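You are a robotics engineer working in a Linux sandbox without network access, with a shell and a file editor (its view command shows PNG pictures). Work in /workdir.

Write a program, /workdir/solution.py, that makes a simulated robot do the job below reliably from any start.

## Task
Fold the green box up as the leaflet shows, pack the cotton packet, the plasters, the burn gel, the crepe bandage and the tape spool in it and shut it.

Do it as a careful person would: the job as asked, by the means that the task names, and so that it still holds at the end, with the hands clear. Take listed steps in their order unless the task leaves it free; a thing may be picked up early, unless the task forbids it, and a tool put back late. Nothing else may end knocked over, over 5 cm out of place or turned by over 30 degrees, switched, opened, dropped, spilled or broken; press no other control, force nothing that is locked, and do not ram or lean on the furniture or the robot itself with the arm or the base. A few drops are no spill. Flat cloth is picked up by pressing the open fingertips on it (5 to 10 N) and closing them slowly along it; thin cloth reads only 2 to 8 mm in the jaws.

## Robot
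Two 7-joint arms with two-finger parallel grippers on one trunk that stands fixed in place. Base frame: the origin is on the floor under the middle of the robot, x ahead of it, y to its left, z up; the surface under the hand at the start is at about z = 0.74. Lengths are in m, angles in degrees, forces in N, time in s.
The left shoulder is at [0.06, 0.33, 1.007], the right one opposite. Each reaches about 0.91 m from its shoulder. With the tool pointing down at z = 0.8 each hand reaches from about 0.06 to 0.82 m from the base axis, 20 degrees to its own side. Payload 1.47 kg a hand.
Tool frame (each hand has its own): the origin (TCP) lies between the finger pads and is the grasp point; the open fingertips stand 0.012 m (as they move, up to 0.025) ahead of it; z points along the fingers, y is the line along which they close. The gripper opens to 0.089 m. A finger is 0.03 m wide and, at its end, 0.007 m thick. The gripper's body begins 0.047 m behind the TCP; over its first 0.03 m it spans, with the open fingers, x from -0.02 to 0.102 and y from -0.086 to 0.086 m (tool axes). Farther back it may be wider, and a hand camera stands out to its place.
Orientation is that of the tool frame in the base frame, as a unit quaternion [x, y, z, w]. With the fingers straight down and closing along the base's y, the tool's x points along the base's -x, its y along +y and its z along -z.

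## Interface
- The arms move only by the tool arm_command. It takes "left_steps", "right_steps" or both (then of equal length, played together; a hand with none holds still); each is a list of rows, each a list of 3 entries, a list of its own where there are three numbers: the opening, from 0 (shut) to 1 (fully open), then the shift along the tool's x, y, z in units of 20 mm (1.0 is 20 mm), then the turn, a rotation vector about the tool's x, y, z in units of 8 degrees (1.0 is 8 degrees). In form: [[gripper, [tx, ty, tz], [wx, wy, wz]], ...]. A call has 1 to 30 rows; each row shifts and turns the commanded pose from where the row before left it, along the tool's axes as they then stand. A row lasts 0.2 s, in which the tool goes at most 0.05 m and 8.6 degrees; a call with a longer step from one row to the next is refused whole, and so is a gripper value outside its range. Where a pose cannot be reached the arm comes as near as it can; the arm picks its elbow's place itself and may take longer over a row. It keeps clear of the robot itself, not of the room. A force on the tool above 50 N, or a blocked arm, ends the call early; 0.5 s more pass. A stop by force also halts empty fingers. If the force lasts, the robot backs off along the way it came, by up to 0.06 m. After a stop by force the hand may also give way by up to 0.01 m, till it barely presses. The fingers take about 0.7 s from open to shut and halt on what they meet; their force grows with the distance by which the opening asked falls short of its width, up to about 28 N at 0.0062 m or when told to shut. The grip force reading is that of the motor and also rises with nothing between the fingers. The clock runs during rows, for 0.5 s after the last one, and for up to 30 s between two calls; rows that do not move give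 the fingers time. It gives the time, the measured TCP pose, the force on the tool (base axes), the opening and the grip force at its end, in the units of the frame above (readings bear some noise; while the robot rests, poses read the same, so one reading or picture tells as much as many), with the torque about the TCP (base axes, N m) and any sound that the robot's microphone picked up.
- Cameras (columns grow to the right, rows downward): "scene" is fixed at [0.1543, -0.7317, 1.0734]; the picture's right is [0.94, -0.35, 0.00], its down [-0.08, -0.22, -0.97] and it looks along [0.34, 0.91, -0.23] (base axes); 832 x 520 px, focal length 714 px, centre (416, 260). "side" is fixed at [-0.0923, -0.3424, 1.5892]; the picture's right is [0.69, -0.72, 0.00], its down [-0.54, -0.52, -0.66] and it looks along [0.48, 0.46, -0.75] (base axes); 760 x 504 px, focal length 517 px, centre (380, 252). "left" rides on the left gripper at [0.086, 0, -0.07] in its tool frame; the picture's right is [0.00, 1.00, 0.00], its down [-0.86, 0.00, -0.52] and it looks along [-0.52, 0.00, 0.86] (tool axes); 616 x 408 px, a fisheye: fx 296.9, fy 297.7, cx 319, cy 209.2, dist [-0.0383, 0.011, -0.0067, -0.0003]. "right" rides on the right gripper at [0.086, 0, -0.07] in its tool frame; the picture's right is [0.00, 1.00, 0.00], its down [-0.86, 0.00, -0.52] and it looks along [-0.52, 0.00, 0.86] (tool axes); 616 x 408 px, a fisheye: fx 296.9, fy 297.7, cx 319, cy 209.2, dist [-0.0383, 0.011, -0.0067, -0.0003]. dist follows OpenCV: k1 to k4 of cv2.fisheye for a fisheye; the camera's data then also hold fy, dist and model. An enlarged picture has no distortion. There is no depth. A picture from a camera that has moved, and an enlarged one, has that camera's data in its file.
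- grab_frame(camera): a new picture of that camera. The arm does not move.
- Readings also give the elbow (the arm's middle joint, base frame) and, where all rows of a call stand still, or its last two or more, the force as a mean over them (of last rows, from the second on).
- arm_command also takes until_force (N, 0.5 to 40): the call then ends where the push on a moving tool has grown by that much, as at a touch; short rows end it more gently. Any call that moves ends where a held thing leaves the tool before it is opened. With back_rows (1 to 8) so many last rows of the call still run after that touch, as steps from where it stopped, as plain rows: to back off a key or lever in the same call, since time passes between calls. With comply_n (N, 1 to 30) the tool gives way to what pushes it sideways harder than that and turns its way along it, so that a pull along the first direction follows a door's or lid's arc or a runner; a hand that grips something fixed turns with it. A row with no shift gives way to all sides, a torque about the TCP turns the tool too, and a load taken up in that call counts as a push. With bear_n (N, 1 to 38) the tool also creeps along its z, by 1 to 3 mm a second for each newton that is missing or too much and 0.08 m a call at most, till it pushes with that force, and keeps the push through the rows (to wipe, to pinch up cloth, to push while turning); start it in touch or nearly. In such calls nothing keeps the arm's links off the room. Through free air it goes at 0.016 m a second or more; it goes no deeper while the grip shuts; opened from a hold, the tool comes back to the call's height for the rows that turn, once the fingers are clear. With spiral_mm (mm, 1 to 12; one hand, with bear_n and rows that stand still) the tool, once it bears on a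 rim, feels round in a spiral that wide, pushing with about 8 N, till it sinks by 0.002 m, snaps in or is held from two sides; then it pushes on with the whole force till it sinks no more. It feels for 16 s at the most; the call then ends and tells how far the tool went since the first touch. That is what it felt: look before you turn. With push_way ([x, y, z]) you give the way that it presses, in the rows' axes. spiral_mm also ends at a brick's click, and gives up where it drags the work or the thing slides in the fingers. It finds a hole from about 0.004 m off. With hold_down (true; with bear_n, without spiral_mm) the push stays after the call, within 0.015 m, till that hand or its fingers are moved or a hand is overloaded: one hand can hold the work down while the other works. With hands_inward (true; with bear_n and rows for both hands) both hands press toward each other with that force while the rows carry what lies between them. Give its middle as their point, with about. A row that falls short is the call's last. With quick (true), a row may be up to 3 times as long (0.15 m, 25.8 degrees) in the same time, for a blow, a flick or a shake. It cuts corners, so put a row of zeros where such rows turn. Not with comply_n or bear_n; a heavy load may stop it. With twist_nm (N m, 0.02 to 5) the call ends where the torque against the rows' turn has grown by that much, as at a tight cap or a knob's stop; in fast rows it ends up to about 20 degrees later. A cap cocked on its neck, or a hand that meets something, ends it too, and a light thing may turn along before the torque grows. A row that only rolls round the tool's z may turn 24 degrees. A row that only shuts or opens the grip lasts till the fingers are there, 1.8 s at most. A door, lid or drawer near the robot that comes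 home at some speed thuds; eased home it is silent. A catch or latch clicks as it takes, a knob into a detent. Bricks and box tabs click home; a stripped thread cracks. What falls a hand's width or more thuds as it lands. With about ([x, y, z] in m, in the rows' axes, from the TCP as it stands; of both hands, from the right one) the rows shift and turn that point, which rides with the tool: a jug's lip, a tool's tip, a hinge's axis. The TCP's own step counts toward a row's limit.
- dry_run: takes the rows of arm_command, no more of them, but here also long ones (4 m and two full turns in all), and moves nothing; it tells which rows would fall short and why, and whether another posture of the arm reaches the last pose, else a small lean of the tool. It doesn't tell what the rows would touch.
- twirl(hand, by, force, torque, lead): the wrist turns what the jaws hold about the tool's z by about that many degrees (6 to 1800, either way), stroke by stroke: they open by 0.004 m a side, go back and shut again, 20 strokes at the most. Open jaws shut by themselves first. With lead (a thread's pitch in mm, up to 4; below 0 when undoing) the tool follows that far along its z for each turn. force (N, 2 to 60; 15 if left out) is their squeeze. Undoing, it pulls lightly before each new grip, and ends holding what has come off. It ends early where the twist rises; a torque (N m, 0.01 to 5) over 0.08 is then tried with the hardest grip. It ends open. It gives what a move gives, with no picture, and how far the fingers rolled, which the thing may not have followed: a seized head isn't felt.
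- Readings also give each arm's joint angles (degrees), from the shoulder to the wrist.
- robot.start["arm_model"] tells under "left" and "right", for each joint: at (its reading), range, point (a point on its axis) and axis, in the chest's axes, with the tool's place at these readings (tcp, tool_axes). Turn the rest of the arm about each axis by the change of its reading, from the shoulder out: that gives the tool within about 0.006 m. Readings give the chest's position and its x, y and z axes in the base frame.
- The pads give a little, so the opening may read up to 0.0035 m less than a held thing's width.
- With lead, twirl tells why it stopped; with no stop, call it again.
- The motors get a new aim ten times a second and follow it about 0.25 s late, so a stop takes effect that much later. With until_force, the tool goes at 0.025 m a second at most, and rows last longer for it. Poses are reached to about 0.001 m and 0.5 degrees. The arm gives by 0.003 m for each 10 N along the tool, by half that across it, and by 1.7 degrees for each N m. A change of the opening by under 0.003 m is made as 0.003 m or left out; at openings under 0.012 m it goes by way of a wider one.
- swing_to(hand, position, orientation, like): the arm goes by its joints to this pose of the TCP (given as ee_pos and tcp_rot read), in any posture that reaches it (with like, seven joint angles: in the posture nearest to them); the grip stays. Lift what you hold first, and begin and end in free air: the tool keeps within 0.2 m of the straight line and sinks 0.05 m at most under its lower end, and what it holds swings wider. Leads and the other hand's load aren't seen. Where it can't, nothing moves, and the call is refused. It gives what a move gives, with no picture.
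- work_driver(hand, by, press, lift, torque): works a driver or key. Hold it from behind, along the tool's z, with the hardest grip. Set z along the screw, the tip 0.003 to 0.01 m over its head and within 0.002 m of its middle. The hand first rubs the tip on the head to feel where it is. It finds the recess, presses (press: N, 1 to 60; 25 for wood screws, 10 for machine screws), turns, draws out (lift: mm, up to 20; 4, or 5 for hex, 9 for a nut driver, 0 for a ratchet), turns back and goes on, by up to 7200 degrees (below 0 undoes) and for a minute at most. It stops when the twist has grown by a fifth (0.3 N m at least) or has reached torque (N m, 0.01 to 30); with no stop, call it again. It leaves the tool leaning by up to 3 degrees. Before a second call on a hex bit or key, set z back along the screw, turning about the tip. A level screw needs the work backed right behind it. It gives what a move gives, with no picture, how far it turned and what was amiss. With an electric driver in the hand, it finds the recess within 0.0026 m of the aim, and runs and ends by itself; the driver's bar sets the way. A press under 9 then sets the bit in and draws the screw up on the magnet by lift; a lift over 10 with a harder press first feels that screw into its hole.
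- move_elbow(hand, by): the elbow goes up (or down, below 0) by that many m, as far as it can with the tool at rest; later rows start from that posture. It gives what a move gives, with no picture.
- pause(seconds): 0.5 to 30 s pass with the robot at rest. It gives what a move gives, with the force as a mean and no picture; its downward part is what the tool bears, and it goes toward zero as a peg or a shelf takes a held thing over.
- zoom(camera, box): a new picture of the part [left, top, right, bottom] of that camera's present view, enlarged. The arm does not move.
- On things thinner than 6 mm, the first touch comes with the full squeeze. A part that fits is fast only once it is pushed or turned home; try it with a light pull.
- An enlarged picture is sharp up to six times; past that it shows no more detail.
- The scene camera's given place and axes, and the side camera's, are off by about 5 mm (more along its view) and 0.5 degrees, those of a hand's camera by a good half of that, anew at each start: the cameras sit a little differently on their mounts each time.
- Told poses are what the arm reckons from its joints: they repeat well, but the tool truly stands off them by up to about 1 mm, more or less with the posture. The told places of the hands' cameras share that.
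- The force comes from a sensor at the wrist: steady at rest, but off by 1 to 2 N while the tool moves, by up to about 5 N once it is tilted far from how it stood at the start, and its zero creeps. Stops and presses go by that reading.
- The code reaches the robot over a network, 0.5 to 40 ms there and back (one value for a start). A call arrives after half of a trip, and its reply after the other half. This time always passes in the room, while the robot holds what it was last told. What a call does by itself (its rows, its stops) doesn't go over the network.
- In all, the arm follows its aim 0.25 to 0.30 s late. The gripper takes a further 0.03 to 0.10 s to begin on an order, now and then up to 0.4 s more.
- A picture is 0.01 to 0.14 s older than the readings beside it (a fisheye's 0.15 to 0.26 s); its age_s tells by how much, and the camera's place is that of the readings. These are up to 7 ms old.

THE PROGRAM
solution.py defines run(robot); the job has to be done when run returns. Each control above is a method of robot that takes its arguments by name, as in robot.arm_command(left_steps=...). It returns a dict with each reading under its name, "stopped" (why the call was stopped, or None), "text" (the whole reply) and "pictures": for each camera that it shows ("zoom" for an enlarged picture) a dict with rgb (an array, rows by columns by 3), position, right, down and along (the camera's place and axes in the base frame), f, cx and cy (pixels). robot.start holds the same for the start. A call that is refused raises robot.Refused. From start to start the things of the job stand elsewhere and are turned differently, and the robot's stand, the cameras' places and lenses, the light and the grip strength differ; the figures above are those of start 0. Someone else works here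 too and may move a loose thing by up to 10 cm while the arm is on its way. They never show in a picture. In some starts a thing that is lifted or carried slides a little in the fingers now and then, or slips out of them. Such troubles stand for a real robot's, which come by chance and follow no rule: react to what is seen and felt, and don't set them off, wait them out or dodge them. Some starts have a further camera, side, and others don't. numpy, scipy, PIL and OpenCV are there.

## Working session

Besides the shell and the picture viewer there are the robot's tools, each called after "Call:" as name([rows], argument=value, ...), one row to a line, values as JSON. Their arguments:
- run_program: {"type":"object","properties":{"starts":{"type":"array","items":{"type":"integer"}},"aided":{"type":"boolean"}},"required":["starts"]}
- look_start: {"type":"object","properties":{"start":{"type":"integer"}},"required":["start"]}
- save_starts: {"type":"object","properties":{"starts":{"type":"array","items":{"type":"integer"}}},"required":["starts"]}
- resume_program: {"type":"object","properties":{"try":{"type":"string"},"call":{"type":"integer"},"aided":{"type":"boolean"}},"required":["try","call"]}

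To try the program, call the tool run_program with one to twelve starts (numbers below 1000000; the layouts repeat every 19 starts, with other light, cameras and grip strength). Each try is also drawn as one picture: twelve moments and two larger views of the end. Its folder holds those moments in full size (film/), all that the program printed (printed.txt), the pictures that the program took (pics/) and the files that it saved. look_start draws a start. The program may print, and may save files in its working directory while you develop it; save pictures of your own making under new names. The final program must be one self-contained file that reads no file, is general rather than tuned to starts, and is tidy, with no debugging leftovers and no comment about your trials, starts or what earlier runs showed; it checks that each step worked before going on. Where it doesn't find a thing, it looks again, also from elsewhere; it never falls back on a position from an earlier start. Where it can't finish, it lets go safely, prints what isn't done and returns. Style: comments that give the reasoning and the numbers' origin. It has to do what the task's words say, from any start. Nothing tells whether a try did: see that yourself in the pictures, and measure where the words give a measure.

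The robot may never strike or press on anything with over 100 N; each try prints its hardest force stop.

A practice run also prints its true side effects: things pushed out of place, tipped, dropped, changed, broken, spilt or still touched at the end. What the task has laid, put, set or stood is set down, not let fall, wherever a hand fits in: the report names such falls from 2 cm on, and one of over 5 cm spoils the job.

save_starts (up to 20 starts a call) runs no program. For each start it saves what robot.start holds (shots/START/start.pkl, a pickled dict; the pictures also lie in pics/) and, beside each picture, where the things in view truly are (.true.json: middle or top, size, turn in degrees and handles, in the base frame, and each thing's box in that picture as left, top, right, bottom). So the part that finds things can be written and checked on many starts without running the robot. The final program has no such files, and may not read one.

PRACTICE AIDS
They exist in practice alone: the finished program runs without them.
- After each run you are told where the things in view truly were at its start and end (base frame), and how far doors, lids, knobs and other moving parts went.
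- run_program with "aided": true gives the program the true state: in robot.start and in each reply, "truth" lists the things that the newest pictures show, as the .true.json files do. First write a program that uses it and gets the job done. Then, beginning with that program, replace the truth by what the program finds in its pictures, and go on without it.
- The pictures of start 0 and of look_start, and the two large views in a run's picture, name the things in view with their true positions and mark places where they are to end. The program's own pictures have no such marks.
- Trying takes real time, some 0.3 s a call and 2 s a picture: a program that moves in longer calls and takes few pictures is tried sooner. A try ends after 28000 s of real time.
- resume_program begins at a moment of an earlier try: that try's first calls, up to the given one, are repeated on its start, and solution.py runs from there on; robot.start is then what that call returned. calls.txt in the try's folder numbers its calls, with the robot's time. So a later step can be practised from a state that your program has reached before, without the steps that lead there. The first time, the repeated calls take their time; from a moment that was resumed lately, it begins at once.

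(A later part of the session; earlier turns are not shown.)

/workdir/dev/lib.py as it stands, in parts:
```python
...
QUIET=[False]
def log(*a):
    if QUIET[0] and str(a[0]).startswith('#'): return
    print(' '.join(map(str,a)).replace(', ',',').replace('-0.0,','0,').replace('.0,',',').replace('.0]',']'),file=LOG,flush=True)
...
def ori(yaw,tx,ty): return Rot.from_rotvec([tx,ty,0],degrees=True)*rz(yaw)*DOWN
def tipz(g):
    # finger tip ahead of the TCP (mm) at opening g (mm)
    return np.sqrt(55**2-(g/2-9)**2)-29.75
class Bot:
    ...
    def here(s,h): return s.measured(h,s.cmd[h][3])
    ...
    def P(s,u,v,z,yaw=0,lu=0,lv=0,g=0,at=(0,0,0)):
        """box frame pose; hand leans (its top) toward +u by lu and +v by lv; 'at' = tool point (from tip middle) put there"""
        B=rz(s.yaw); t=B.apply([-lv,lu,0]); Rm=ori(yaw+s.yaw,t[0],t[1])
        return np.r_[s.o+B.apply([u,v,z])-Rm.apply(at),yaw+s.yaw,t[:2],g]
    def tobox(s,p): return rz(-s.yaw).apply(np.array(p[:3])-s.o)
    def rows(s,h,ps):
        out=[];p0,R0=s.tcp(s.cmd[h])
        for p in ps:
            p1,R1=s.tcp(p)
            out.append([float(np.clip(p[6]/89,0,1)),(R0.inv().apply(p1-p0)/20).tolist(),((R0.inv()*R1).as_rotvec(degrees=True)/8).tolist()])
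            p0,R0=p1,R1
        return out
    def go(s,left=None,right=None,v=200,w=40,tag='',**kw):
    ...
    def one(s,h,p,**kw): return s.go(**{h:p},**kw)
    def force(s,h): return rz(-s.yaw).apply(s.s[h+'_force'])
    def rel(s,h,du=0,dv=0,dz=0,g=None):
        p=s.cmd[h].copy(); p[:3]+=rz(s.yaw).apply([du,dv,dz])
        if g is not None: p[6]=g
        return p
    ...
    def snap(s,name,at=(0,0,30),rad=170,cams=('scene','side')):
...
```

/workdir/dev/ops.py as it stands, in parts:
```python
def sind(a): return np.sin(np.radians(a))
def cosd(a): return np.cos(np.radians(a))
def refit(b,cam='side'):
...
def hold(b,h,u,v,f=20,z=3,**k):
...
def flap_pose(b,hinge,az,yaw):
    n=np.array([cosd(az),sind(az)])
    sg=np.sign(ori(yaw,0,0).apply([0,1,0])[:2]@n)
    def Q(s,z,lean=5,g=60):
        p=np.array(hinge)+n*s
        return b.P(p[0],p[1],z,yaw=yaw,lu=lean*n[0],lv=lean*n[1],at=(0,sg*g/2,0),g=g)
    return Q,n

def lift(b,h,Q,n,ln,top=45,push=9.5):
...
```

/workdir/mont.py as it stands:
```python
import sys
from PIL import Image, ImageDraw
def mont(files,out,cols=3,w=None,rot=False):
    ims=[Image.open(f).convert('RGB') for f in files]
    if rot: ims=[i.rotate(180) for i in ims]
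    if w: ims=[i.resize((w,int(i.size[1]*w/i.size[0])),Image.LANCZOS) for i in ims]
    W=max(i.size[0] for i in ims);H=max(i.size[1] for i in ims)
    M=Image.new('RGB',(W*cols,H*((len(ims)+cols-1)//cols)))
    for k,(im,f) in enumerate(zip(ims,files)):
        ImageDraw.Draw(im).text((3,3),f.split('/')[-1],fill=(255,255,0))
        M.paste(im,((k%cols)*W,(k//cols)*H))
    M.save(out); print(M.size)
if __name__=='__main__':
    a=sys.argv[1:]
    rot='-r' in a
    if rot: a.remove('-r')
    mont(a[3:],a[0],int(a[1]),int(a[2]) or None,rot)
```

```bash
cd /workdir && cat dev/lib.py && cat dev/ops.py && cat dev/e2.py && cat mk.sh last.sh && ls . runs dev
```

```text
import numpy as np, json, cv2, time
from scipy.spatial.transform import Rotation as Rot
L,R='left','right'
DOWN=Rot.from_quat([0,1,0,0])
LOG=open('log.txt','w')
QUIET=[False]
def log(*a):
    if QUIET[0] and str(a[0]).startswith('#'): return
    print(' '.join(map(str,a)).replace(', ',',').replace('-0.0,','0,').replace('.0,',',').replace('.0]',']'),file=LOG,flush=True)
def rz(a): return Rot.from_euler('z',a,degrees=True)
def ori(yaw,tx,ty): return Rot.from_rotvec([tx,ty,0],degrees=True)*rz(yaw)*DOWN
def tipz(g):
    # finger tip ahead of the TCP (mm) at opening g (mm)
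    return np.sqrt(55**2-(g/2-9)**2)-29.75
class Bot:
    """poses: [x,y,z (mm, middle between the finger tips), yaw, tx, ty (deg), opening (mm)] in base frame"""
    def __init__(s,robot):
        s.r=robot; s.s=robot.start; s.T={}; s.cmd={}; s.n=0; s.lf={L:0,R:0}
        s.note(s.s)
        for h in (L,R): s.cmd[h]=s.measured(h,None)
        s.o=np.array([0,0,740.]); s.yaw=0
    def note(s,r):
        s.seen=[t['name'] for t in r.get('truth',[])]
        for t in r.get('truth',[]): s.T[t['name']]=t
    def measured(s,h,near):
        Rm=Rot.from_quat(s.s[h+'_tcp_rot']); z=Rm.apply([0,0,1])
        ax=np.cross([0,0,-1],z); n=np.linalg.norm(ax); t=ax/(n+1e-12)*np.degrees(np.arctan2(n,-z[2]))
        yaw=(Rot.from_rotvec(t,degrees=True).inv()*Rm*DOWN.inv()).as_rotvec(degrees=True)[2]
        if near is None: near=s.s[h+'_joint angles'][6]+(150 if h==L else 190)
        yaw=near+(yaw-near+180)%360-180
        g=np.clip(s.s[h+'_grip_width']*1000,0,89)
        if h in s.cmd: g=s.cmd[h][6]
        elif g<4: g=0
        return np.r_[np.array(s.s[h+'_ee_pos'])*1000+z*tipz(g),yaw,t[:2],g]
    def here(s,h): return s.measured(h,s.cmd[h][3])
    def tcp(s,p):
        Rm=ori(*p[3:6]); return p[:3]-Rm.apply([0,0,tipz(p[6])]),Rm
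    def P(s,u,v,z,yaw=0,lu=0,lv=0,g=0,at=(0,0,0)):
        """box frame pose; hand leans (its top) toward +u by lu and +v by lv; 'at' = tool point (from tip middle) put there"""
        B=rz(s.yaw); t=B.apply([-lv,lu,0]); Rm=ori(yaw+s.yaw,t[0],t[1])
        return np.r_[s.o+B.apply([u,v,z])-Rm.apply(at),yaw+s.yaw,t[:2],g]
    def tobox(s,p): return rz(-s.yaw).apply(np.array(p[:3])-s.o)
    def rows(s,h,ps):
        out=[];p0,R0=s.tcp(s.cmd[h])
        for p in ps:
            p1,R1=s.tcp(p)
            out.append([float(np.clip(p[6]/89,0,1)),(R0.inv().apply(p1-p0)/20).tolist(),((R0.inv()*R1).as_rotvec(degrees=True)/8).tolist()])
            p0,R0=p1,R1
        return out
    def go(s,left=None,right=None,v=200,w=40,tag='',**kw):
        way={h:np.atleast_2d(np.array(p,float)) for h,p in ((L,left),(R,right)) if p is not None}
        m=max(len(p) for p in way.values())
        way={h:np.vstack([s.cmd[h],p]+[p[-1]]*(m-len(p))) for h,p in way.items()}
        fine={h:[] for h in way}
        for i in range(m):
            n=1
            for h,p in way.items():
                d=p[i+1]-p[i]
                n=max(n,np.linalg.norm(d[:3])/(v*0.2),np.linalg.norm(d[3:6])*1.05/(w*0.2))
            n=int(np.ceil(n-1e-6))
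            for h,p in way.items(): fine[h]+=[p[i]+(p[i+1]-p[i])*(k+1)/n for k in range(n)]
        N=len(next(iter(fine.values())))
        for i in range(0,N,30):
            s.s=s.r.arm_command(**{h+'_steps':s.rows(h,f[i:i+30]) for h,f in fine.items()},**kw); s.n+=1
            s.note(s.s)
            for h,f in fine.items(): s.cmd[h]=f[i:i+30][-1].copy()
            err={h:np.round(np.r_[rz(-s.yaw).apply((s.here(h)-s.cmd[h])[:3]),np.abs((s.here(h)-s.cmd[h])[3:6]).max()],1).tolist() for h in fine}
            extra={k:x for k,x in s.s.items() if not k.startswith(('left_','right_','chest','left joints','right joints','stopped')) and k not in('text','clock','truth','pictures','stopped')}
            log(f"#{s.n} {tag} t={s.s['clock']}",*[f"{h[0].upper()}{np.round(s.tobox(s.here(h)),1).tolist()} F{np.round(s.force(h),1).tolist()} g{s.s[h+'_grip_width']*1000:.1f}"+(f" err{err[h]}" if h in err and np.abs(err[h]).max()>1.2 and not s.s['stopped'] else '') for h in (L,R) if h in err or np.abs(s.force(h)-s.lf[h]).max()>3],(s.s['stopped'] or '').replace('the force on the tool changed by as much as was asked','touch').split('; the commanded')[0],extra or '')
            s.lf={h:s.force(h) for h in (L,R)}
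            if s.s['stopped'] or 'bear_n' in kw or 'comply_n' in kw:
                for h in fine: s.cmd[h]=s.here(h)
            if s.s['stopped']: return False
        return True
    def one(s,h,p,**kw): return s.go(**{h:p},**kw)
    def force(s,h): return rz(-s.yaw).apply(s.s[h+'_force'])
    def rel(s,h,du=0,dv=0,dz=0,g=None):
        p=s.cmd[h].copy(); p[:3]+=rz(s.yaw).apply([du,dv,dz])
        if g is not None: p[6]=g
        return p
    def pic(s,c):
        r=s.r.grab_frame(camera=c); s.n+=1; s.note(r); return r['pictures'][c]
    def zoom(s,c,box):
        r=s.r.zoom(camera=c,box=[int(b) for b in box]); s.n+=1; s.note(r); return r['pictures']['zoom']
    def snap(s,name,at=(0,0,30),rad=170,cams=('scene','side')):
        ims=[]
        if not hasattr(s,'fix'): s.fix={}; s.k=0
        for c in cams:
            if c in (L,R): ims.append(s.pic(c)['rgb'][::-1,::-1]); continue
            if c not in s.fix: s.fix[c]=s.r.start['pictures'].get(c) or s.pic(c)
            p=s.fix[c]; d=(s.o+rz(s.yaw).apply(at))/1000-p['position']; z=d@p['along']
            x,y=p['cx']+p['f']*(d@p['right'])/z,p['cy']+p['f']*(d@p['down'])/z; q=p['f']*rad/1000/z
            H,W=p['rgb'].shape[:2]
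            ims.append(s.zoom(c,[max(x-q,0),max(y-q*.7,0),min(x+q,W),min(y+q*.7,H)])['rgb'])
        im=np.hstack([cv2.resize(i,(int(i.shape[1]*400/i.shape[0]),400),interpolation=cv2.INTER_AREA) for i in ims])
        s.k+=1
        cv2.imwrite(f's{s.k:02d}_{name}.jpg',((im[...,::-1]/255.)**0.65*255).astype(np.uint8))
        s.angles(name)
    def angles(s,tag=''):
        ab=lambda n:''.join(w[0] for w in n.split()[2:]).upper() if n!='green box lid' else 'LID'
        b=s.T.get('green box')
        if b: log('   ==',tag,'box',np.round(s.tobox(np.array(b['centre'])*1000)).tolist(),round(b['yaw']+90-s.yaw,1),b['tilt'],' '.join(f"{ab(n)}={t['now']:.0f}"+('' if n in s.seen else '?') for n,t in sorted(s.T.items()) if 'now' in t and abs(t['now'])>0.5))
    def true_frame(s):
        b=s.T['green box']; s.o=np.array([b['centre'][0]*1000,b['centre'][1]*1000,740.]); s.yaw=b['yaw']+90
    def wait(s,t):
        s.s=s.r.pause(seconds=t); s.n+=1; s.note(s.s)
        log(f"#{s.n} wait",*[f"{h[0].upper()}{np.round(s.tobox(s.here(h)),1).tolist()} F{np.round(s.force(h),1).tolist()}" for h in (L,R)])
def sind(a): return np.sin(np.radians(a))
def cosd(a): return np.cos(np.radians(a))
def refit(b,cam='side'):
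    if cam: b.pic(cam)
    piv={'back wall':(77,0),'front wall':(-77,0),'left side':(0,96.3),'right side':(0,-96.3)}
    A=[(0,0)];B=[b.T['green box']['centre'][:2]]
    for n,p in piv.items():
        if 'green box '+n in b.seen: A.append(p);B.append(b.T['green box '+n]['pivot'][:2])
    b.true_frame()
    if len(A)>2:
        A=np.array(A)@[1,1j];B=np.array(B)@[1000,1000j]
        r=np.sum((B-B.mean())*np.conj(A-A.mean())); r/=abs(r); o=B.mean()-r*A.mean()
        b.o=np.array([o.real,o.imag,740.]); b.yaw=np.degrees(np.angle(r))
    log('frame',np.round(b.o,1).tolist(),round(b.yaw,1))
def travel(b,left=None,right=None,z=90):
    w={}
    for h,p in ((L,left),(R,right)):
        if p is None: continue
        a=b.cmd[h].copy(); a[2]=max(a[2],740+z); c=p.copy(); c[2]=max(c[2],740+z)
        w[h]=[a,c,p]
    b.go(**w)
def hold(b,h,u,v,f=20,z=3,**k):
    low=15*abs(ori(*b.P(0,0,0,**k)[3:6]).apply([1,0,0])[2])*0.8
    q=QUIET[0]; QUIET[0]=True
    b.one(h,b.P(u,v,z+low-f*0.3,**k),v=40)
    for i in range(3):
        F=b.force(h)-[0,0,f]
        if np.abs(F).max()<2.5: break
        b.one(h,b.rel(h,*np.clip(F*0.55,-6,6)))
    QUIET[0]=q; log('hold',h,b.n,np.round(b.tobox(b.here(h)),1).tolist(),np.round(b.force(h),1).tolist())
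def unhold(b,h,dz=25):
    p=b.here(h); p[3:]=b.cmd[h][3:]; q=p.copy(); q[2]+=dz
    b.one(h,[p,q])
def flap_pose(b,hinge,az,yaw):
    n=np.array([cosd(az),sind(az)])
    sg=np.sign(ori(yaw,0,0).apply([0,1,0])[:2]@n)
    def Q(s,z,lean=5,g=60):
        p=np.array(hinge)+n*s
        return b.P(p[0],p[1],z,yaw=yaw,lu=lean*n[0],lv=lean*n[1],at=(0,sg*g/2,0),g=g)
    return Q,n

def lift(b,h,Q,n,ln,top=45,push=9.5):
    for attempt in range(4):
        r=ln-8
        b.one(h,[Q(ln+7,12),Q(ln+7,-1.5)],v=50)
        b.one(h,[Q(r,-1.5),Q(r,5)],v=25,tag='edge')
        r-=np.clip((push-b.force(h)[:2]@n)*0.8,0,6)
        b.one(h,[Q(r*cosd(a),r*sind(a)) for a in np.linspace(7,top,7)],v=50,tag='lift'); b.angles()
        ok=b.force(h)[:2]@n>2
        b.one(h,[Q((ln+5)*cosd(top),(ln+5)*sind(top)),Q(ln+7,ln*.45),Q(ln+7,8)],v=100); b.angles()
        if ok: return
    raise Exception('slip')
def ear(b,h,su,sv,yaw,end=168,dwell=3):
    def E(a,z=10):
        e=np.array([su*cosd(a),-sv*sind(a)]); n=np.array([su*sind(a),sv*cosd(a)])
        p=np.array([73.3*su,97.5*sv])+46*e+16.5*n; l=8*n
        return b.P(p[0],p[1],z,yaw=yaw,lu=l[0],lv=l[1])
    return E
def over(b,h,Q,ln,end,r=38,lean=35):
    path=[]
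    for a in list(np.arange(10,end,15))+[end]:
        path.append(Q(r*cosd(a),1.5+r*sind(a),np.interp(a,[0,30],[25,lean]),g=np.interp(a,[60,110],[60,30])))
    b.one(h,path,v=60,tag='over'); b.angles()
def run(robot):
    b=Bot(robot); b.true_frame(); P=b.P
    travel(b,P(30,0,15,yaw=180,g=89))
    hold(b,L,30,0,f=8,yaw=180,g=89)
    z=b.tobox(b.cmd[L])[2]
    b.o=np.array([405,200,740.]); b.yaw=-12
    b.go(P(30,0,z,yaw=180,g=89),v=40,w=15,tag='drag')
    b.go(b.rel(L,dz=30)); refit(b)

    HY={L:270,R:90}; FY={L:180,R:0}
    for h,o,s in ((L,R,1),(R,L,-1)):
        Q,n=flap_pose(b,(0,96.3*s),90*s,FY[h])
        k=dict(yaw=HY[o],lv=-20*s)
        travel(b,**{h:Q(60,15),o:P(0,-10*s,20,**k)})
        hold(b,o,0,-10*s,**k)
        lift(b,h,Q,n,54)
        over(b,h,Q,54,141)
        b.wait(10)
        b.one(h,[Q(0,45,30),Q(40,45,20)],v=80); b.angles('rel')
        unhold(b,o); refit(b,None)
    for h,o,s in ((R,L,-1),(L,R,1)):
        E=ear(b,h,-1,s,FY[h])
        k=dict(yaw=HY[o],lv=-20*s)
        travel(b,**{h:E(-15),o:P(30,-30*s,20,**k)})
        hold(b,o,30,-30*s,**k)
        b.one(h,[E(a) for a in np.linspace(0,90,7)],v=60); b.angles()
        b.one(h,[E(a) for a in np.linspace(100,168,6)],v=60); b.snap('ear')
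        b.one(h,[E(a) for a in np.linspace(150,70,4)],v=100); b.angles('rel')
        unhold(b,o); refit(b,None)
    Q,n=flap_pose(b,(-77,0),180,90)
    k=dict(yaw=180,lu=20)
    travel(b,P(0,0,20,**k),Q(118,15))
    hold(b,L,0,0,**k)
    b.snap('ears')
    lift(b,R,Q,n,111,push=6.5)
    b.snap('front')
#!/bin/bash
cd /workdir/dev; cat lib.py "$@" > ../solution.py; python3 -m py_compile ../solution.py
#!/bin/bash
d=$(ls -d /workdir/runs/* | tail -1); echo $d; cat $d/log.txt; tail -5 $d/printed.txt; ls $d/s*.jpg >/dev/null 2>&1 && python3 /workdir/mont.py /tmp/a.png ${1:-1} ${2:-1200} $d/s*.jpg
.:
__pycache__
dev
last.sh
mk.sh
mont.py
pics
runs
shots
solution.py
start0
tools.py

dev:
e1.py
e2.py
lib.py
ops.py

runs:
002_start0
003_start0
004_start0
005_start0
006_start0
007_start0
008_start0
009_start0
010_start0
011_start0
012_start0
013_start0
014_start0
015_start0
```

```bash
cd /workdir && ./last.sh 1 1200 | tail -40; ls start0/pics pics runs/015_start0; cat tools.py
```

```text
   ==  box [0,1,1] 0.0 0 LBE=-1? LFE=90 LS=83 RBE=-1 RFE=86 RS=72
#54  t=104.2 L[-32.1,72.8,10.4] F[-0.3,-0.3,0.1] g0.0  
   == ear box [0,1,1] 0.0 0 LBE=-1 LFE=161 LS=75 RBE=-1 RFE=86 RS=72
#57  t=106.3 L[-104.8,60.6,9.6] F[-0.1,0.5,0.1] g0.0  
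   == rel box [0,1,1] 0.0 0 LBE=-1? LFE=82 LS=75 RBE=-1 RFE=86 RS=72
#58  t=107.2 R[30.2,-30.5,33] F[0.5,-0.5,-0.4] g0.0  
frame [406.6,203,740] -12.9
#59  t=109.7 L[-70.2,37.8,72.8] F[-2.2,0.4,-4.8] g0.0 R[-30.6,-29.3,83.8] F[-4.3,-0.5,-3] g48.0 stopped in row 6 (left hand): the force on the tool passed its limit at 63 N (the readings are from after the stop) (hand on the other arm) {'stops so far': '1,the hardest at 63 N'}
hold left 63 [-13.2,11.4,5.5] [-7.1,0.7,24.6]
   == ears box [1,-3,1] -0.1 0 LBE=-1 LFE=82 LS=75 RBE=-1 RFE=86 RS=71
#66  t=118.5 L[-14.5,14.5,4] F[-23.4,5.6,30.6] g0.0 R[23.7,-66.9,8.6] F[31.5,-23.1,18.5] g60.0 err[188.8,-66.9,7.5,17.3]  {'right hand out of reach,approached as far as the arm can': 'row 7 (row 7: the arm would meet the other arm; short by 0.007 m and 1.0 degrees)','stops so far': '2,the hardest at 63 N'}
#67 edge t=120.0 R[27.8,-70.6,6.4] F[22,-14.5,6.2] g60.0 err[177.9,-70.6,-1.2,15.6]  {'stops so far': '2,the hardest at 63 N'}
#68 lift t=122.5 L[-13.2,15.5,5.2] F[-11.9,9.1,27.9] g0.0 R[37.3,-77,45.1] F[6.6,-10,-3.1] g60.0 err[153,-77,-26.1,13.1]  {'right hand out of reach,approached as far as the arm can': 'row 10 (row 10: the arm would meet the other arm; short by 0.004 m and 0.0 degrees)','stops so far': '2,the hardest at 63 N'}
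   ==  box [1,1,1] -0.1 0 LBE=-1 LFE=82 LS=75 RBE=-1 RFE=85 RS=64
#69  t=123.3 R[37.4,-77,45.2] F[6.6,-10,-3] g60.0 err[202.5,-77,34.6,13]  {'right hand out of reach,approached as far as the arm can': 'row 1 (row 1: the arm would meet the other arm; short by 0.019 m and 0.0 degrees)','stops so far': '2,the hardest at 63 N'}
   ==  box [1,1,1] -0.1 0 LBE=-1 LFE=82 LS=75 RBE=-1 RFE=85 RS=64
#70  t=124.1 R[37.4,-77,45.2] F[6.6,-10.2,-3.3] g60.0 err[202.5,-77,44.1,13]  {'right hand out of reach,approached as far as the arm can': 'row 1 (row 1: the arm would meet the other arm; short by 0.004 m and 0.0 degrees)','stops so far': '2,the hardest at 63 N'}
#71 edge t=125.6 L[-12.5,15.6,5.6] F[-6.8,9,25.4] g0.0 R[45.9,-78.4,46.5] F[-0.7,-7,-3.7] g60.0 err[196,-78.4,38.9,11.9]  {'right hand out of reach,approached as far as the arm can': 'row 5 (row 5: the arm would meet the other arm; short by 0.003 m and 0.0 degrees)','stops so far': '2,the hardest at 63 N'}
#72 lift t=126.4 R[46,-78.4,46.5] F[-0.9,-7.2,-3.7] g60.0 err[162.7,-78.4,-25.7,11.9]  {'right hand out of reach,approached as far as the arm can': 'row 1 (row 1: the arm would meet the other arm; short by 0.009 m and 0.0 degrees)','stops so far': '2,the hardest at 63 N'}
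   ==  box [1,1,1] -0.1 0 LBE=-1 LFE=82 LS=75 RBE=-1 RFE=85 RS=64
#73  t=127.1 R[46.1,-78.4,46.5] F[-0.5,-7.1,-3.7] g60.0 err[211.2,-78.4,35.9,11.9]  {'right hand out of reach,approached as far as the arm can': 'row 1 (row 1: the arm would meet the other arm; short by 0.018 m and 0.0 degrees)','stops so far': '2,the hardest at 63 N'}
   ==  box [1,0,1] -0.1 0 LBE=-1 LFE=82 LS=75 RBE=-1 RFE=85 RS=64
#74  t=127.9 R[46.1,-78.4,46.5] F[-0.7,-6.9,-3.6] g60.0 err[211.2,-78.4,45.4,11.9]  {'right hand out of reach,approached as far as the arm can': 'row 1 (row 1: the arm would meet the other arm; short by 0.004 m and 0.0 degrees)','stops so far': '2,the hardest at 63 N'}
#75 edge t=129.4 R[60.9,-78.2,55.5] F[-0.3,0.1,-0.6] g60.0 err[211,-78.2,47.9,11.9]  {'stops so far': '2,the hardest at 63 N'}
#76 lift t=132.6 R[97.3,-86.4,117.7] F[-0.2,0.1,-0.2] g60.0 err[213.7,-86.4,45.8,11.9]  {'stops so far': '2,the hardest at 63 N'}
   ==  box [2,1,1] -0.1 0 LBE=-1 LFE=82 LS=75 RBE=-1 RFE=85 RS=64
#77  t=133.9 R[61,-78.6,111.5] F[-0.4,0.2,-0.2] g60.0 err[226.1,-78.6,100.9,11.9]  {'right hand out of reach,approached as far as the arm can': 'row 4 (row 4: the arm would meet the other arm; short by 0.016 m and 0.0 degrees)','stops so far': '2,the hardest at 63 N'}
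   ==  box [2,1,1] -0.1 0 LBE=-1 LFE=82 LS=75 RBE=-1 RFE=85 RS=64
#78  t=136.7 R[60.8,-78.5,101.6] F[-0.2,0.1,-0.3] g60.0 err[225.9,-78.5,100.5,11.9]  {'stops so far': '2,the hardest at 63 N'}
#79 edge t=138.3 R[75.4,-81.6,107.1] F[-0.4,0.4,-0.4] g60.0 err[225.6,-81.6,99.5,11.9]  {'stops so far': '2,the hardest at 63 N'}
#80 lift t=141.4 R[112.4,-89.7,169.7] F[-0.1,0.2,-0.4] g60.0 err[228.9,-89.7,97.7,11.9]  {'stops so far': '2,the hardest at 63 N'}
   ==  box [2,1,1] -0.1 0 LBE=-1 LFE=82 LS=75 RBE=-1? RFE=85 RS=64
#81  t=143.4 R[61.7,-79,111.3] F[-0.1,0.6,-0.3] g60.0 err[226.9,-79,100.7,11.9]  {'stops so far': '2,the hardest at 63 N'}
   ==  box [2,1,1] -0.1 0 LBE=-1 LFE=82 LS=75 RBE=-1 RFE=85 RS=64
    lift(b,R,Q,n,111,push=6.5)
    ~~~~^^^^^^^^^^^^^^^^^^^^^^
  File "solution.py", line 159, in lift
    raise Exception('slip')
Exception: slip
(1200, 1158)
pics:

runs/015_start0:
calls.txt
film
film.png
log.txt
pics
printed.txt
s01_ear.jpg
s02_ear.jpg
s03_ears.jpg
solution.py

start0/pics:
000_left.json
000_left.png
000_right.json
000_right.png
000_scene.json
000_scene.png
000_side.json
000_side.png
import numpy as np, cv2, json
from PIL import Image
def load(path):
    p=json.load(open(path[:-4]+'.json')); p={k:(np.array(v) if isinstance(v,list) else v) for k,v in p.items()}
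    p['rgb']=np.array(Image.open(path).convert('RGB')); return p
def project(pic,P):
    d=np.asarray(P,float)-pic['position']
    x,y,z=d@pic['right'],d@pic['down'],d@pic['along']
    if pic.get('model')=='fisheye':
        r=np.hypot(x,y)+1e-12; th=np.arctan2(r,z); k=pic['dist']
        s=th*(1+k[0]*th**2+k[1]*th**4+k[2]*th**6+k[3]*th**8)/r
    else: s=1/z
    return np.stack([pic['cx']+pic['f']*x*s,pic['cy']+pic.get('fy',pic['f'])*y*s],-1)
def ortho(pic,o,a,b,ar,br,res):
    A,B=np.meshgrid(np.arange(ar[0],ar[1],res),np.arange(br[1],br[0],-res))
    P=np.asarray(o)+A[...,None]*np.asarray(a)+B[...,None]*np.asarray(b)
    q=project(pic,P).astype(np.float32)-0.5
    return cv2.remap(pic['rgb'],q[...,0],q[...,1],cv2.INTER_CUBIC)
def grid(im,ar,br,res,step=0.01):
    im=im.copy(); ov=im.copy()
    for a in np.arange(np.ceil(ar[0]/step),ar[1]/step):
        x=int(round((a*step-ar[0])/res)); cv2.line(ov,(x,0),(x,im.shape[0]),(255,255,0) if a%5==0 else (255,255,255),1)
    for b in np.arange(np.ceil(br[0]/step),br[1]/step):
        y=int(round((br[1]-b*step)/res)); cv2.line(ov,(0,y),(im.shape[1],y),(255,255,0) if b%5==0 else (255,255,255),1)
    im=cv2.addWeighted(im,0.8,ov,0.2,0)
    for a in np.arange(np.ceil(ar[0]/step),ar[1]/step):
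        if a%5==0: cv2.putText(im,'%d'%round(a*step*1000),(int((a*step-ar[0])/res),12),0,0.45,(255,255,0))
    for b in np.arange(np.ceil(br[0]/step),br[1]/step):
        if b%5==0: cv2.putText(im,'%d'%round(b*step*1000),(0,int((br[1]-b*step)/res)),0,0.45,(255,255,0))
    return im
```

View /workdir/start0/pics/000_side.png

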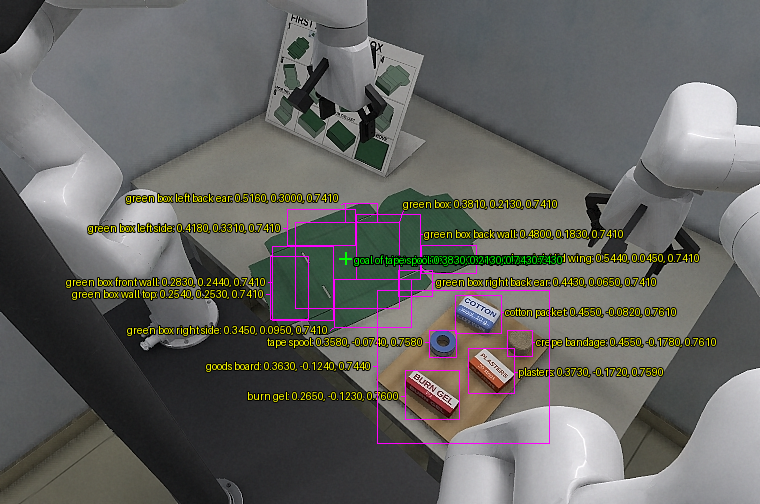

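```bash
cd /workdir && python3 - <<'E'
s=open('dev/lib.py').read()
s=s.replace('''class Bot:''','''def hand_boxes(g):
    # (lo,hi) in the tool frame from the tips' middle
    d=tipz(g)+47; k=60+26*g/89
    return np.array([[[-15,g/2,-39],[15,g/2+13,0]],[[-15,-g/2-13,-39],[15,-g/2,0]],[[-15,-g/2-35,-60],[15,g/2+35,-30]],[[-17,-k,-105],[17,k,-55]],
        [[-38,-52,-d-110],[38,52,-d]],[[30,-22,-d-60],[102,22,-d-5]],[[-60,-25,-d-85],[0,25,-d-30]],[[-42,-42,-d-230],[42,42,-d-110]]])
GRID=np.array([p for p in np.ndindex(7,7,7) if 0 in p or 6 in p])/6
def clearance(p,q):
    best=1e9
    for a,c in ((p,q),(q,p)):
        A=hand_boxes(a[6]); X=(A[:,:1]+GRID*(A[:,1:]-A[:,:1])).reshape(-1,3)
        X=ori(*c[3:6]).inv().apply(ori(*a[3:6]).apply(X)+a[:3]-c[:3]); C=hand_boxes(c[6])
        d=np.maximum(C[:,:1]-X,X-C[:,1:]); d=np.linalg.norm(np.maximum(d,0),axis=2)+np.minimum(d.max(2),0)
        best=min(best,d.min())
    return best
class Stop(Exception): pass
class Bot:''')
s=s.replace('''        for i in range(0,N,30):
''','''        cl=min(clearance(*[fine[h][i] if h in fine else s.cmd[h] for h in (L,R)]) for i in range(N))
        if cl<15: log('CLEARANCE',tag,round(cl))
        if cl<0: raise Stop('hands would meet')
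        for i in range(0,N,30):
''')
s=s.replace('''            if s.s['stopped']: return False
''','''            if any('out of reach' in k for k in s.s): raise Stop('reach')
            if s.s['stopped'] and 'until_force' not in kw and 'left the tool' not in s.s['stopped']: raise Stop(s.s['stopped'])
            if s.s['stopped']: return False
''')
s=s.replace("k not in('text','clock','truth','pictures','stopped')","k not in('text','clock','truth','pictures','stopped','stops so far')")
open('dev/lib.py','w').write(s)
E
cat > dev/e3.py <<'E'
def run(robot):
    b=Bot(robot); refit(b); P=b.P
    Q,n=flap_pose(b,(-77,0),180,90)
    k=dict(yaw=180,lu=22,lv=15)
    b.go(b.rel(L,dz=80),b.rel(R,dz=60))
    b.go(P(-60,80,90,yaw=180),P(0,-150,90,yaw=90))
    b.go(P(45,60,90,**k),P(-195,-150,90,yaw=90,g=60))
    b.go([P(45,25,90,**k),P(45,25,20,**k)],[Q(118,70),Q(118,15)])
    hold(b,L,45,25,**k)
    b.snap('ears')
    lift(b,R,Q,n,111,push=6.5,top=40)
    b.snap('front')
    r=85
    b.one(R,[Q(118,3,15)]+[Q(r*cosd(a),1.5+r*sind(a),np.interp(a,[0,30],[15,25])) for a in (3,10,20,30,45,60,75,88)],v=60,tag='up')
    b.snap('up')
E
./mk.sh ops.py e3.py
```

```text
(no output)
```

Call:
resume_program(try="015_start0", call=58, aided=true)

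```text
start 0: the program crashed; ended at 144 s after 28 calls; force stops 0; side effects: aid box is still touched; picture: runs/016_start0/film.png
truly, at the start (base frame, m): green box middle [0.381, 0.213, 0.741], turned -107.0 degrees; cotton packet middle [0.455, -0.082, 0.761], turned -82.0 degrees; green box inside top [0.383, 0.213, 0.743], turned -107.0 degrees; plasters middle [0.373, -0.172, 0.759], turned -96.0 degrees; burn gel middle [0.265, -0.123, 0.76], turned -86.0 degrees; crepe bandage middle [0.455, -0.178, 0.761], turned -90.0 degrees; tape spool middle [0.358, -0.074, 0.758], turned -90.0 degrees; goods board middle [0.363, -0.124, 0.744], turned -90.0 degrees; green box back wall middle [0.48, 0.183, 0.741], turned to -0.0 degrees (shut 90.0, open 0.0); green box left side middle [0.418, 0.331, 0.741], turned to 0.0 degrees (shut 90.0, open 0.0); green box front wall middle [0.283, 0.244, 0.741], turned to -0.0 degrees (shut 90.0, open 0.0); green box right side middle [0.345, 0.095, 0.741], turned to 0.0 degrees (shut 90.0, open 0.0); green box left back ear middle [0.516, 0.3, 0.741], turned to 0.0 degrees (shut 90.0, open 0.0); green box right back ear middle [0.443, 0.065, 0.741], turned to 0.0 degrees (shut 90.0, open 0.0); green box wall top middle [0.254, 0.253, 0.741], turned to -0.0 degrees (shut 90.0, open 0.0); green box right lid wing middle [0.544, 0.045, 0.741], turned to 0.0 degrees (shut 90.0, open 0.0)
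truly, at the end (base frame, m): green box middle [0.409, 0.202, 0.741], turned -102.0 degrees; cotton packet middle [0.455, -0.082, 0.761], turned -82.0 degrees; green box inside top [0.41, 0.202, 0.743], turned -102.0 degrees; plasters middle [0.373, -0.172, 0.759], turned -96.0 degrees; burn gel middle [0.265, -0.123, 0.76], turned -86.0 degrees; crepe bandage middle [0.455, -0.178, 0.761], turned -90.0 degrees; tape spool middle [0.358, -0.074, 0.758], turned -90.0 degrees; green box inner wall middle [0.25, 0.236, 0.742], turned to -0.1 degrees (shut 90.0, open 0.0); green box wall top middle [0.278, 0.23, 0.742], turned to -0.3 degrees (shut 90.0, open 0.0); green box back wall middle [0.51, 0.181, 0.742], turned to 0.1 degrees (shut 90.0, open 0.0); green box front wall middle [0.307, 0.224, 0.742], turned to 0.4 degrees (shut 90.0, open 0.0); green box left back ear middle [0.53, 0.282, 0.767], turned to -1.1 degrees (shut 90.0, open 0.0); green box left side middle [0.43, 0.303, 0.767], turned to 75.2 degrees (shut 90.0, open 0.0); green box left front ear middle [0.348, 0.292, 0.775], turned to 81.9 degrees (shut 90.0, open 0.0); green box right front ear middle [0.319, 0.143, 0.776], turned to 85.4 degrees (shut 90.0, open 0.0); green box right back ear middle [0.487, 0.078, 0.767], turned to -1.1 degrees (shut 90.0, open 0.0)
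truly, parts that move: green box back wall turns from 90 (shut) to 0 (open) degrees: -0 at the start, -0 to 0.1 on the way, 0.1 at the end; green box left side turns from 90 (shut) to 0 (open) degrees: 0 at the start, 0 to 135.9 on the way, 75.2 at the end; green box front wall turns from 90 (shut) to 0 (open) degrees: -0 at the start, -0 to 2.1 on the way, 0.4 at the end; green box right side turns from 90 (shut) to 0 (open) degrees: 0 at the start, 0 to 134.8 on the way, 72.2 at the end; green box left back ear turns from 90 (shut) to 0 (open) degrees: 0 at the start, -2.9 to 0 on the way, -1.1 at the end; green box right back ear turns from 90 (shut) to 0 (open) degrees: 0 at the start, -1.1 to 0 on the way, -1.1 at the end; green box wall top turns from 90 (shut) to 0 (open) degrees: -0 at the start, -0.4 to 1.2 on the way, -0.3 at the end; green box right lid wing turns from 90 (shut) to 0 (open) degrees: 0 at the start, 0 to 0 on the way, 0 at the end
Traceback (most recent call last):
  File "solution.py", line 201, in run
    lift(b,R,Q,n,111,push=6.5,top=40)
    ~~~~^^^^^^^^^^^^^^^^^^^^^^^^^^^^^
  File "solution.py", line 179, in lift
    raise Exception('slip')
Exception: slip
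```

```bash
cd /workdir && ./last.sh 1 1200
```

```text
/workdir/runs/016_start0
frame [406.6,203,740] -12.9
#2  t=108.3 L[-103.8,61.2,90.5] F[-0.3,-0.1,0.6] g0.0 R[31.1,-30.2,93] F[0.3,0,-1.5] g0.0  
#3  t=109.8 L[-59.7,80.3,89.9] F[-0.1,0.4,0.1] g0.0 R[1.1,-149.4,91] F[-0.2,0.5,0] g0.0  
#4  t=111.3 L[45.9,60.4,90.1] F[0.5,0.7,0.2] g0.0 R[-194.4,-149.6,91] F[0.1,0.2,-0.2] g60.0  
#5  t=113.2 L[44.6,24.9,19.7] F[-0.2,0.7,-0.1] g0.0 R[-164.6,0.3,17.9] F[-0.5,0.2,-0.7] g60.0  
hold left 8 [45.5,25.2,7.7] [-0.4,-0.8,18.8]
   == ears box [0,0,1] -0.1 0 LBE=-1 LFE=82 LS=75 RBE=-1 RFE=86 RS=72?
#13  t=117.3 R[-165,-0.3,3.1] F[0.3,-0.3,2] g60.3 err[0.2,-0.3,2,0.2]  
#14 edge t=118.9 R[-155.2,-0.7,7.7] F[-6.9,0.3,-0.3] g61.2 err[-5.1,-0.7,0.1,0.5]  
#15 lift t=120.8 R[-126,0.5,69.9] F[-0.6,0.5,-0.3] g60.0  
   ==  box [1,0,1] -0.1 0 LBE=-1 LFE=82 LS=75 RBE=-1 RFE=85 RS=72?
#16  t=122.6 R[-165,0.1,11.6] F[-0.1,0.2,-0.5] g60.0  
   ==  box [1,0,1] -0.1 0 LBE=-1 LFE=82 LS=75 RBE=-1 RFE=85 RS=72?
#17  t=123.8 R[-165.1,0.1,2.9] F[-0.3,-0.1,1.8] g60.3 err[0,0.1,1.8,0.2]  
#18 edge t=125.3 R[-154.9,-0.2,8.3] F[-5.9,0.7,-0.3] g61.2 err[-4.8,-0.2,0.7,0.4]  
#19 lift t=127.4 R[-126,-0.3,69.7] F[-0.3,0.5,-0.4] g60.0  
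   ==  box [1,0,1] -0.1 0 LBE=-1 LFE=82 LS=75 RBE=-1 RFE=85 RS=72?
#20  t=129.2 R[-165.2,0.2,11.4] F[-0.2,0.2,-0.5] g60.0  
   ==  box [1,0,1] -0.1 0 LBE=-1 LFE=82 LS=75 RBE=-1 RFE=85 RS=72?
#21  t=131.1 R[-165.4,0.1,2.9] F[-0.1,-1.4,2.9] g60.3 err[-0.3,0.1,1.8,0.1]  
#22 edge t=132.7 R[-154.8,0,6.8] F[-5.2,0.3,-0.6] g61.2 err[-4.6,0,-0.8,0.4]  
#23 lift t=134.8 R[-125,-0.3,67.6] F[-0.2,0.4,-0.5] g60.0  
   ==  box [2,-1,1] 0.9 0 LBE=-1 LFE=82 LS=75 RBE=-1 RFE=85 RS=72?
#24  t=137.3 R[-165.3,0.1,11.7] F[0.1,0.2,-0.4] g60.0  
   ==  box [2,-1,1] 0.9 0 LBE=-1 LFE=82 LS=75 RBE=-1 RFE=85 RS=72?
#25  t=138.4 R[-165.4,0.1,3] F[-0.6,0.7,0.6] g60.3 err[-0.3,0.1,1.9,0.2]  
#26 edge t=140.0 R[-154.3,-0.2,7.7] F[-5.4,0.5,-0.8] g61.2 err[-4.1,-0.2,0.1,0.4]  
#27 lift t=142.0 R[-125.1,0.1,69.8] F[-0.6,0.2,-0.5] g60.0 err[0.2,0.1,1.6,0.2]  
   ==  box [3,0,1] 0.9 0 LBE=-1 LFE=82 LS=75 RBE=-1 RFE=85 RS=72?
#28  t=143.7 R[-164.5,0,11.3] F[-0.1,0.5,0] g60.0  
   ==  box [3,0,1] 0.9 0 LBE=-1 LFE=82 LS=75 RBE=-1 RFE=85 RS=72?
    lift(b,R,Q,n,111,push=6.5,top=40)
    ~~~~^^^^^^^^^^^^^^^^^^^^^^^^^^^^^
  File "solution.py", line 179, in lift
    raise Exception('slip')
Exception: slip
(1200, 386)
```

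```bash
cd /workdir && head -30 runs/016_start0/calls.txt | cut -c1-150; cat > dev/e3.py <<'E'
def run(robot):
    b=Bot(robot); refit(b); P=b.P
    Q,n=flap_pose(b,(-77,0),180,90)
    k=dict(yaw=180,lu=22,lv=15)
    QUIET[0]=True
    b.go(b.rel(L,dz=80),b.rel(R,dz=60))
    b.go(P(-60,80,90,yaw=180),P(0,-150,90,yaw=90))
    b.go(P(45,60,90,**k),P(-195,-150,90,yaw=90,g=60))
    b.go([P(45,25,90,**k),P(45,25,20,**k)],[Q(118,70),Q(118,15)])
    hold(b,L,45,25,**k)
    def st(tag):
        A=[b.T['green box '+n]['now'] for n in ('front wall','wall top','inner wall')]
        e=np.radians(A)@[111,58.5,51]
        log(tag,np.round(b.tobox(b.here(R)),1).tolist(),np.round(b.force(R),1).tolist(),b.s['right_grip_width'],A,round(e,1),b.s['right_joint angles'])
    for z0 in (-1.5,-4):
        b.one(R,[Q(118,12),Q(118,z0)],v=50); st('down')
        b.one(R,Q(103,z0),v=25); st('in')
        for z in range(0,20,2):
            b.one(R,Q(np.sqrt(103**2-z*z),z),v=25); st(z)
        b.one(R,Q(118,20))
    for l in (15,25,35):
        log(l,robot.dry_run(right_steps=b.rows(R,[Q(118,10,l)]))['text'][:300])
E
./mk.sh ops.py e3.py
```

```text
1 5.6 s arm_command
2 6.5 s arm_command
3 7.3 s arm_command
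4 8.6 s arm_command
5 9.6 s arm_command
6 9.6 s grab_frame
7 14.3 s arm_command
8 15.5 s arm_command
9 16.2 s arm_command
10 17.0 s arm_command
11 17.7 s arm_command
12 18.9 s arm_command
13 20.4 s arm_command
14 22.4 s arm_command
15 23.7 s arm_command
16 26.9 s arm_command
17 37.4 s pause
18 39.1 s arm_command
19 40.9 s arm_command
20 44.6 s arm_command
21 45.8 s arm_command
22 46.5 s arm_command
23 47.3 s arm_command
24 48.0 s arm_command
25 49.2 s arm_command
26 50.7 s arm_command
27 52.7 s arm_command
28 54.0 s arm_command
29 55.2 s arm_command
30 56.7 s arm_command
```

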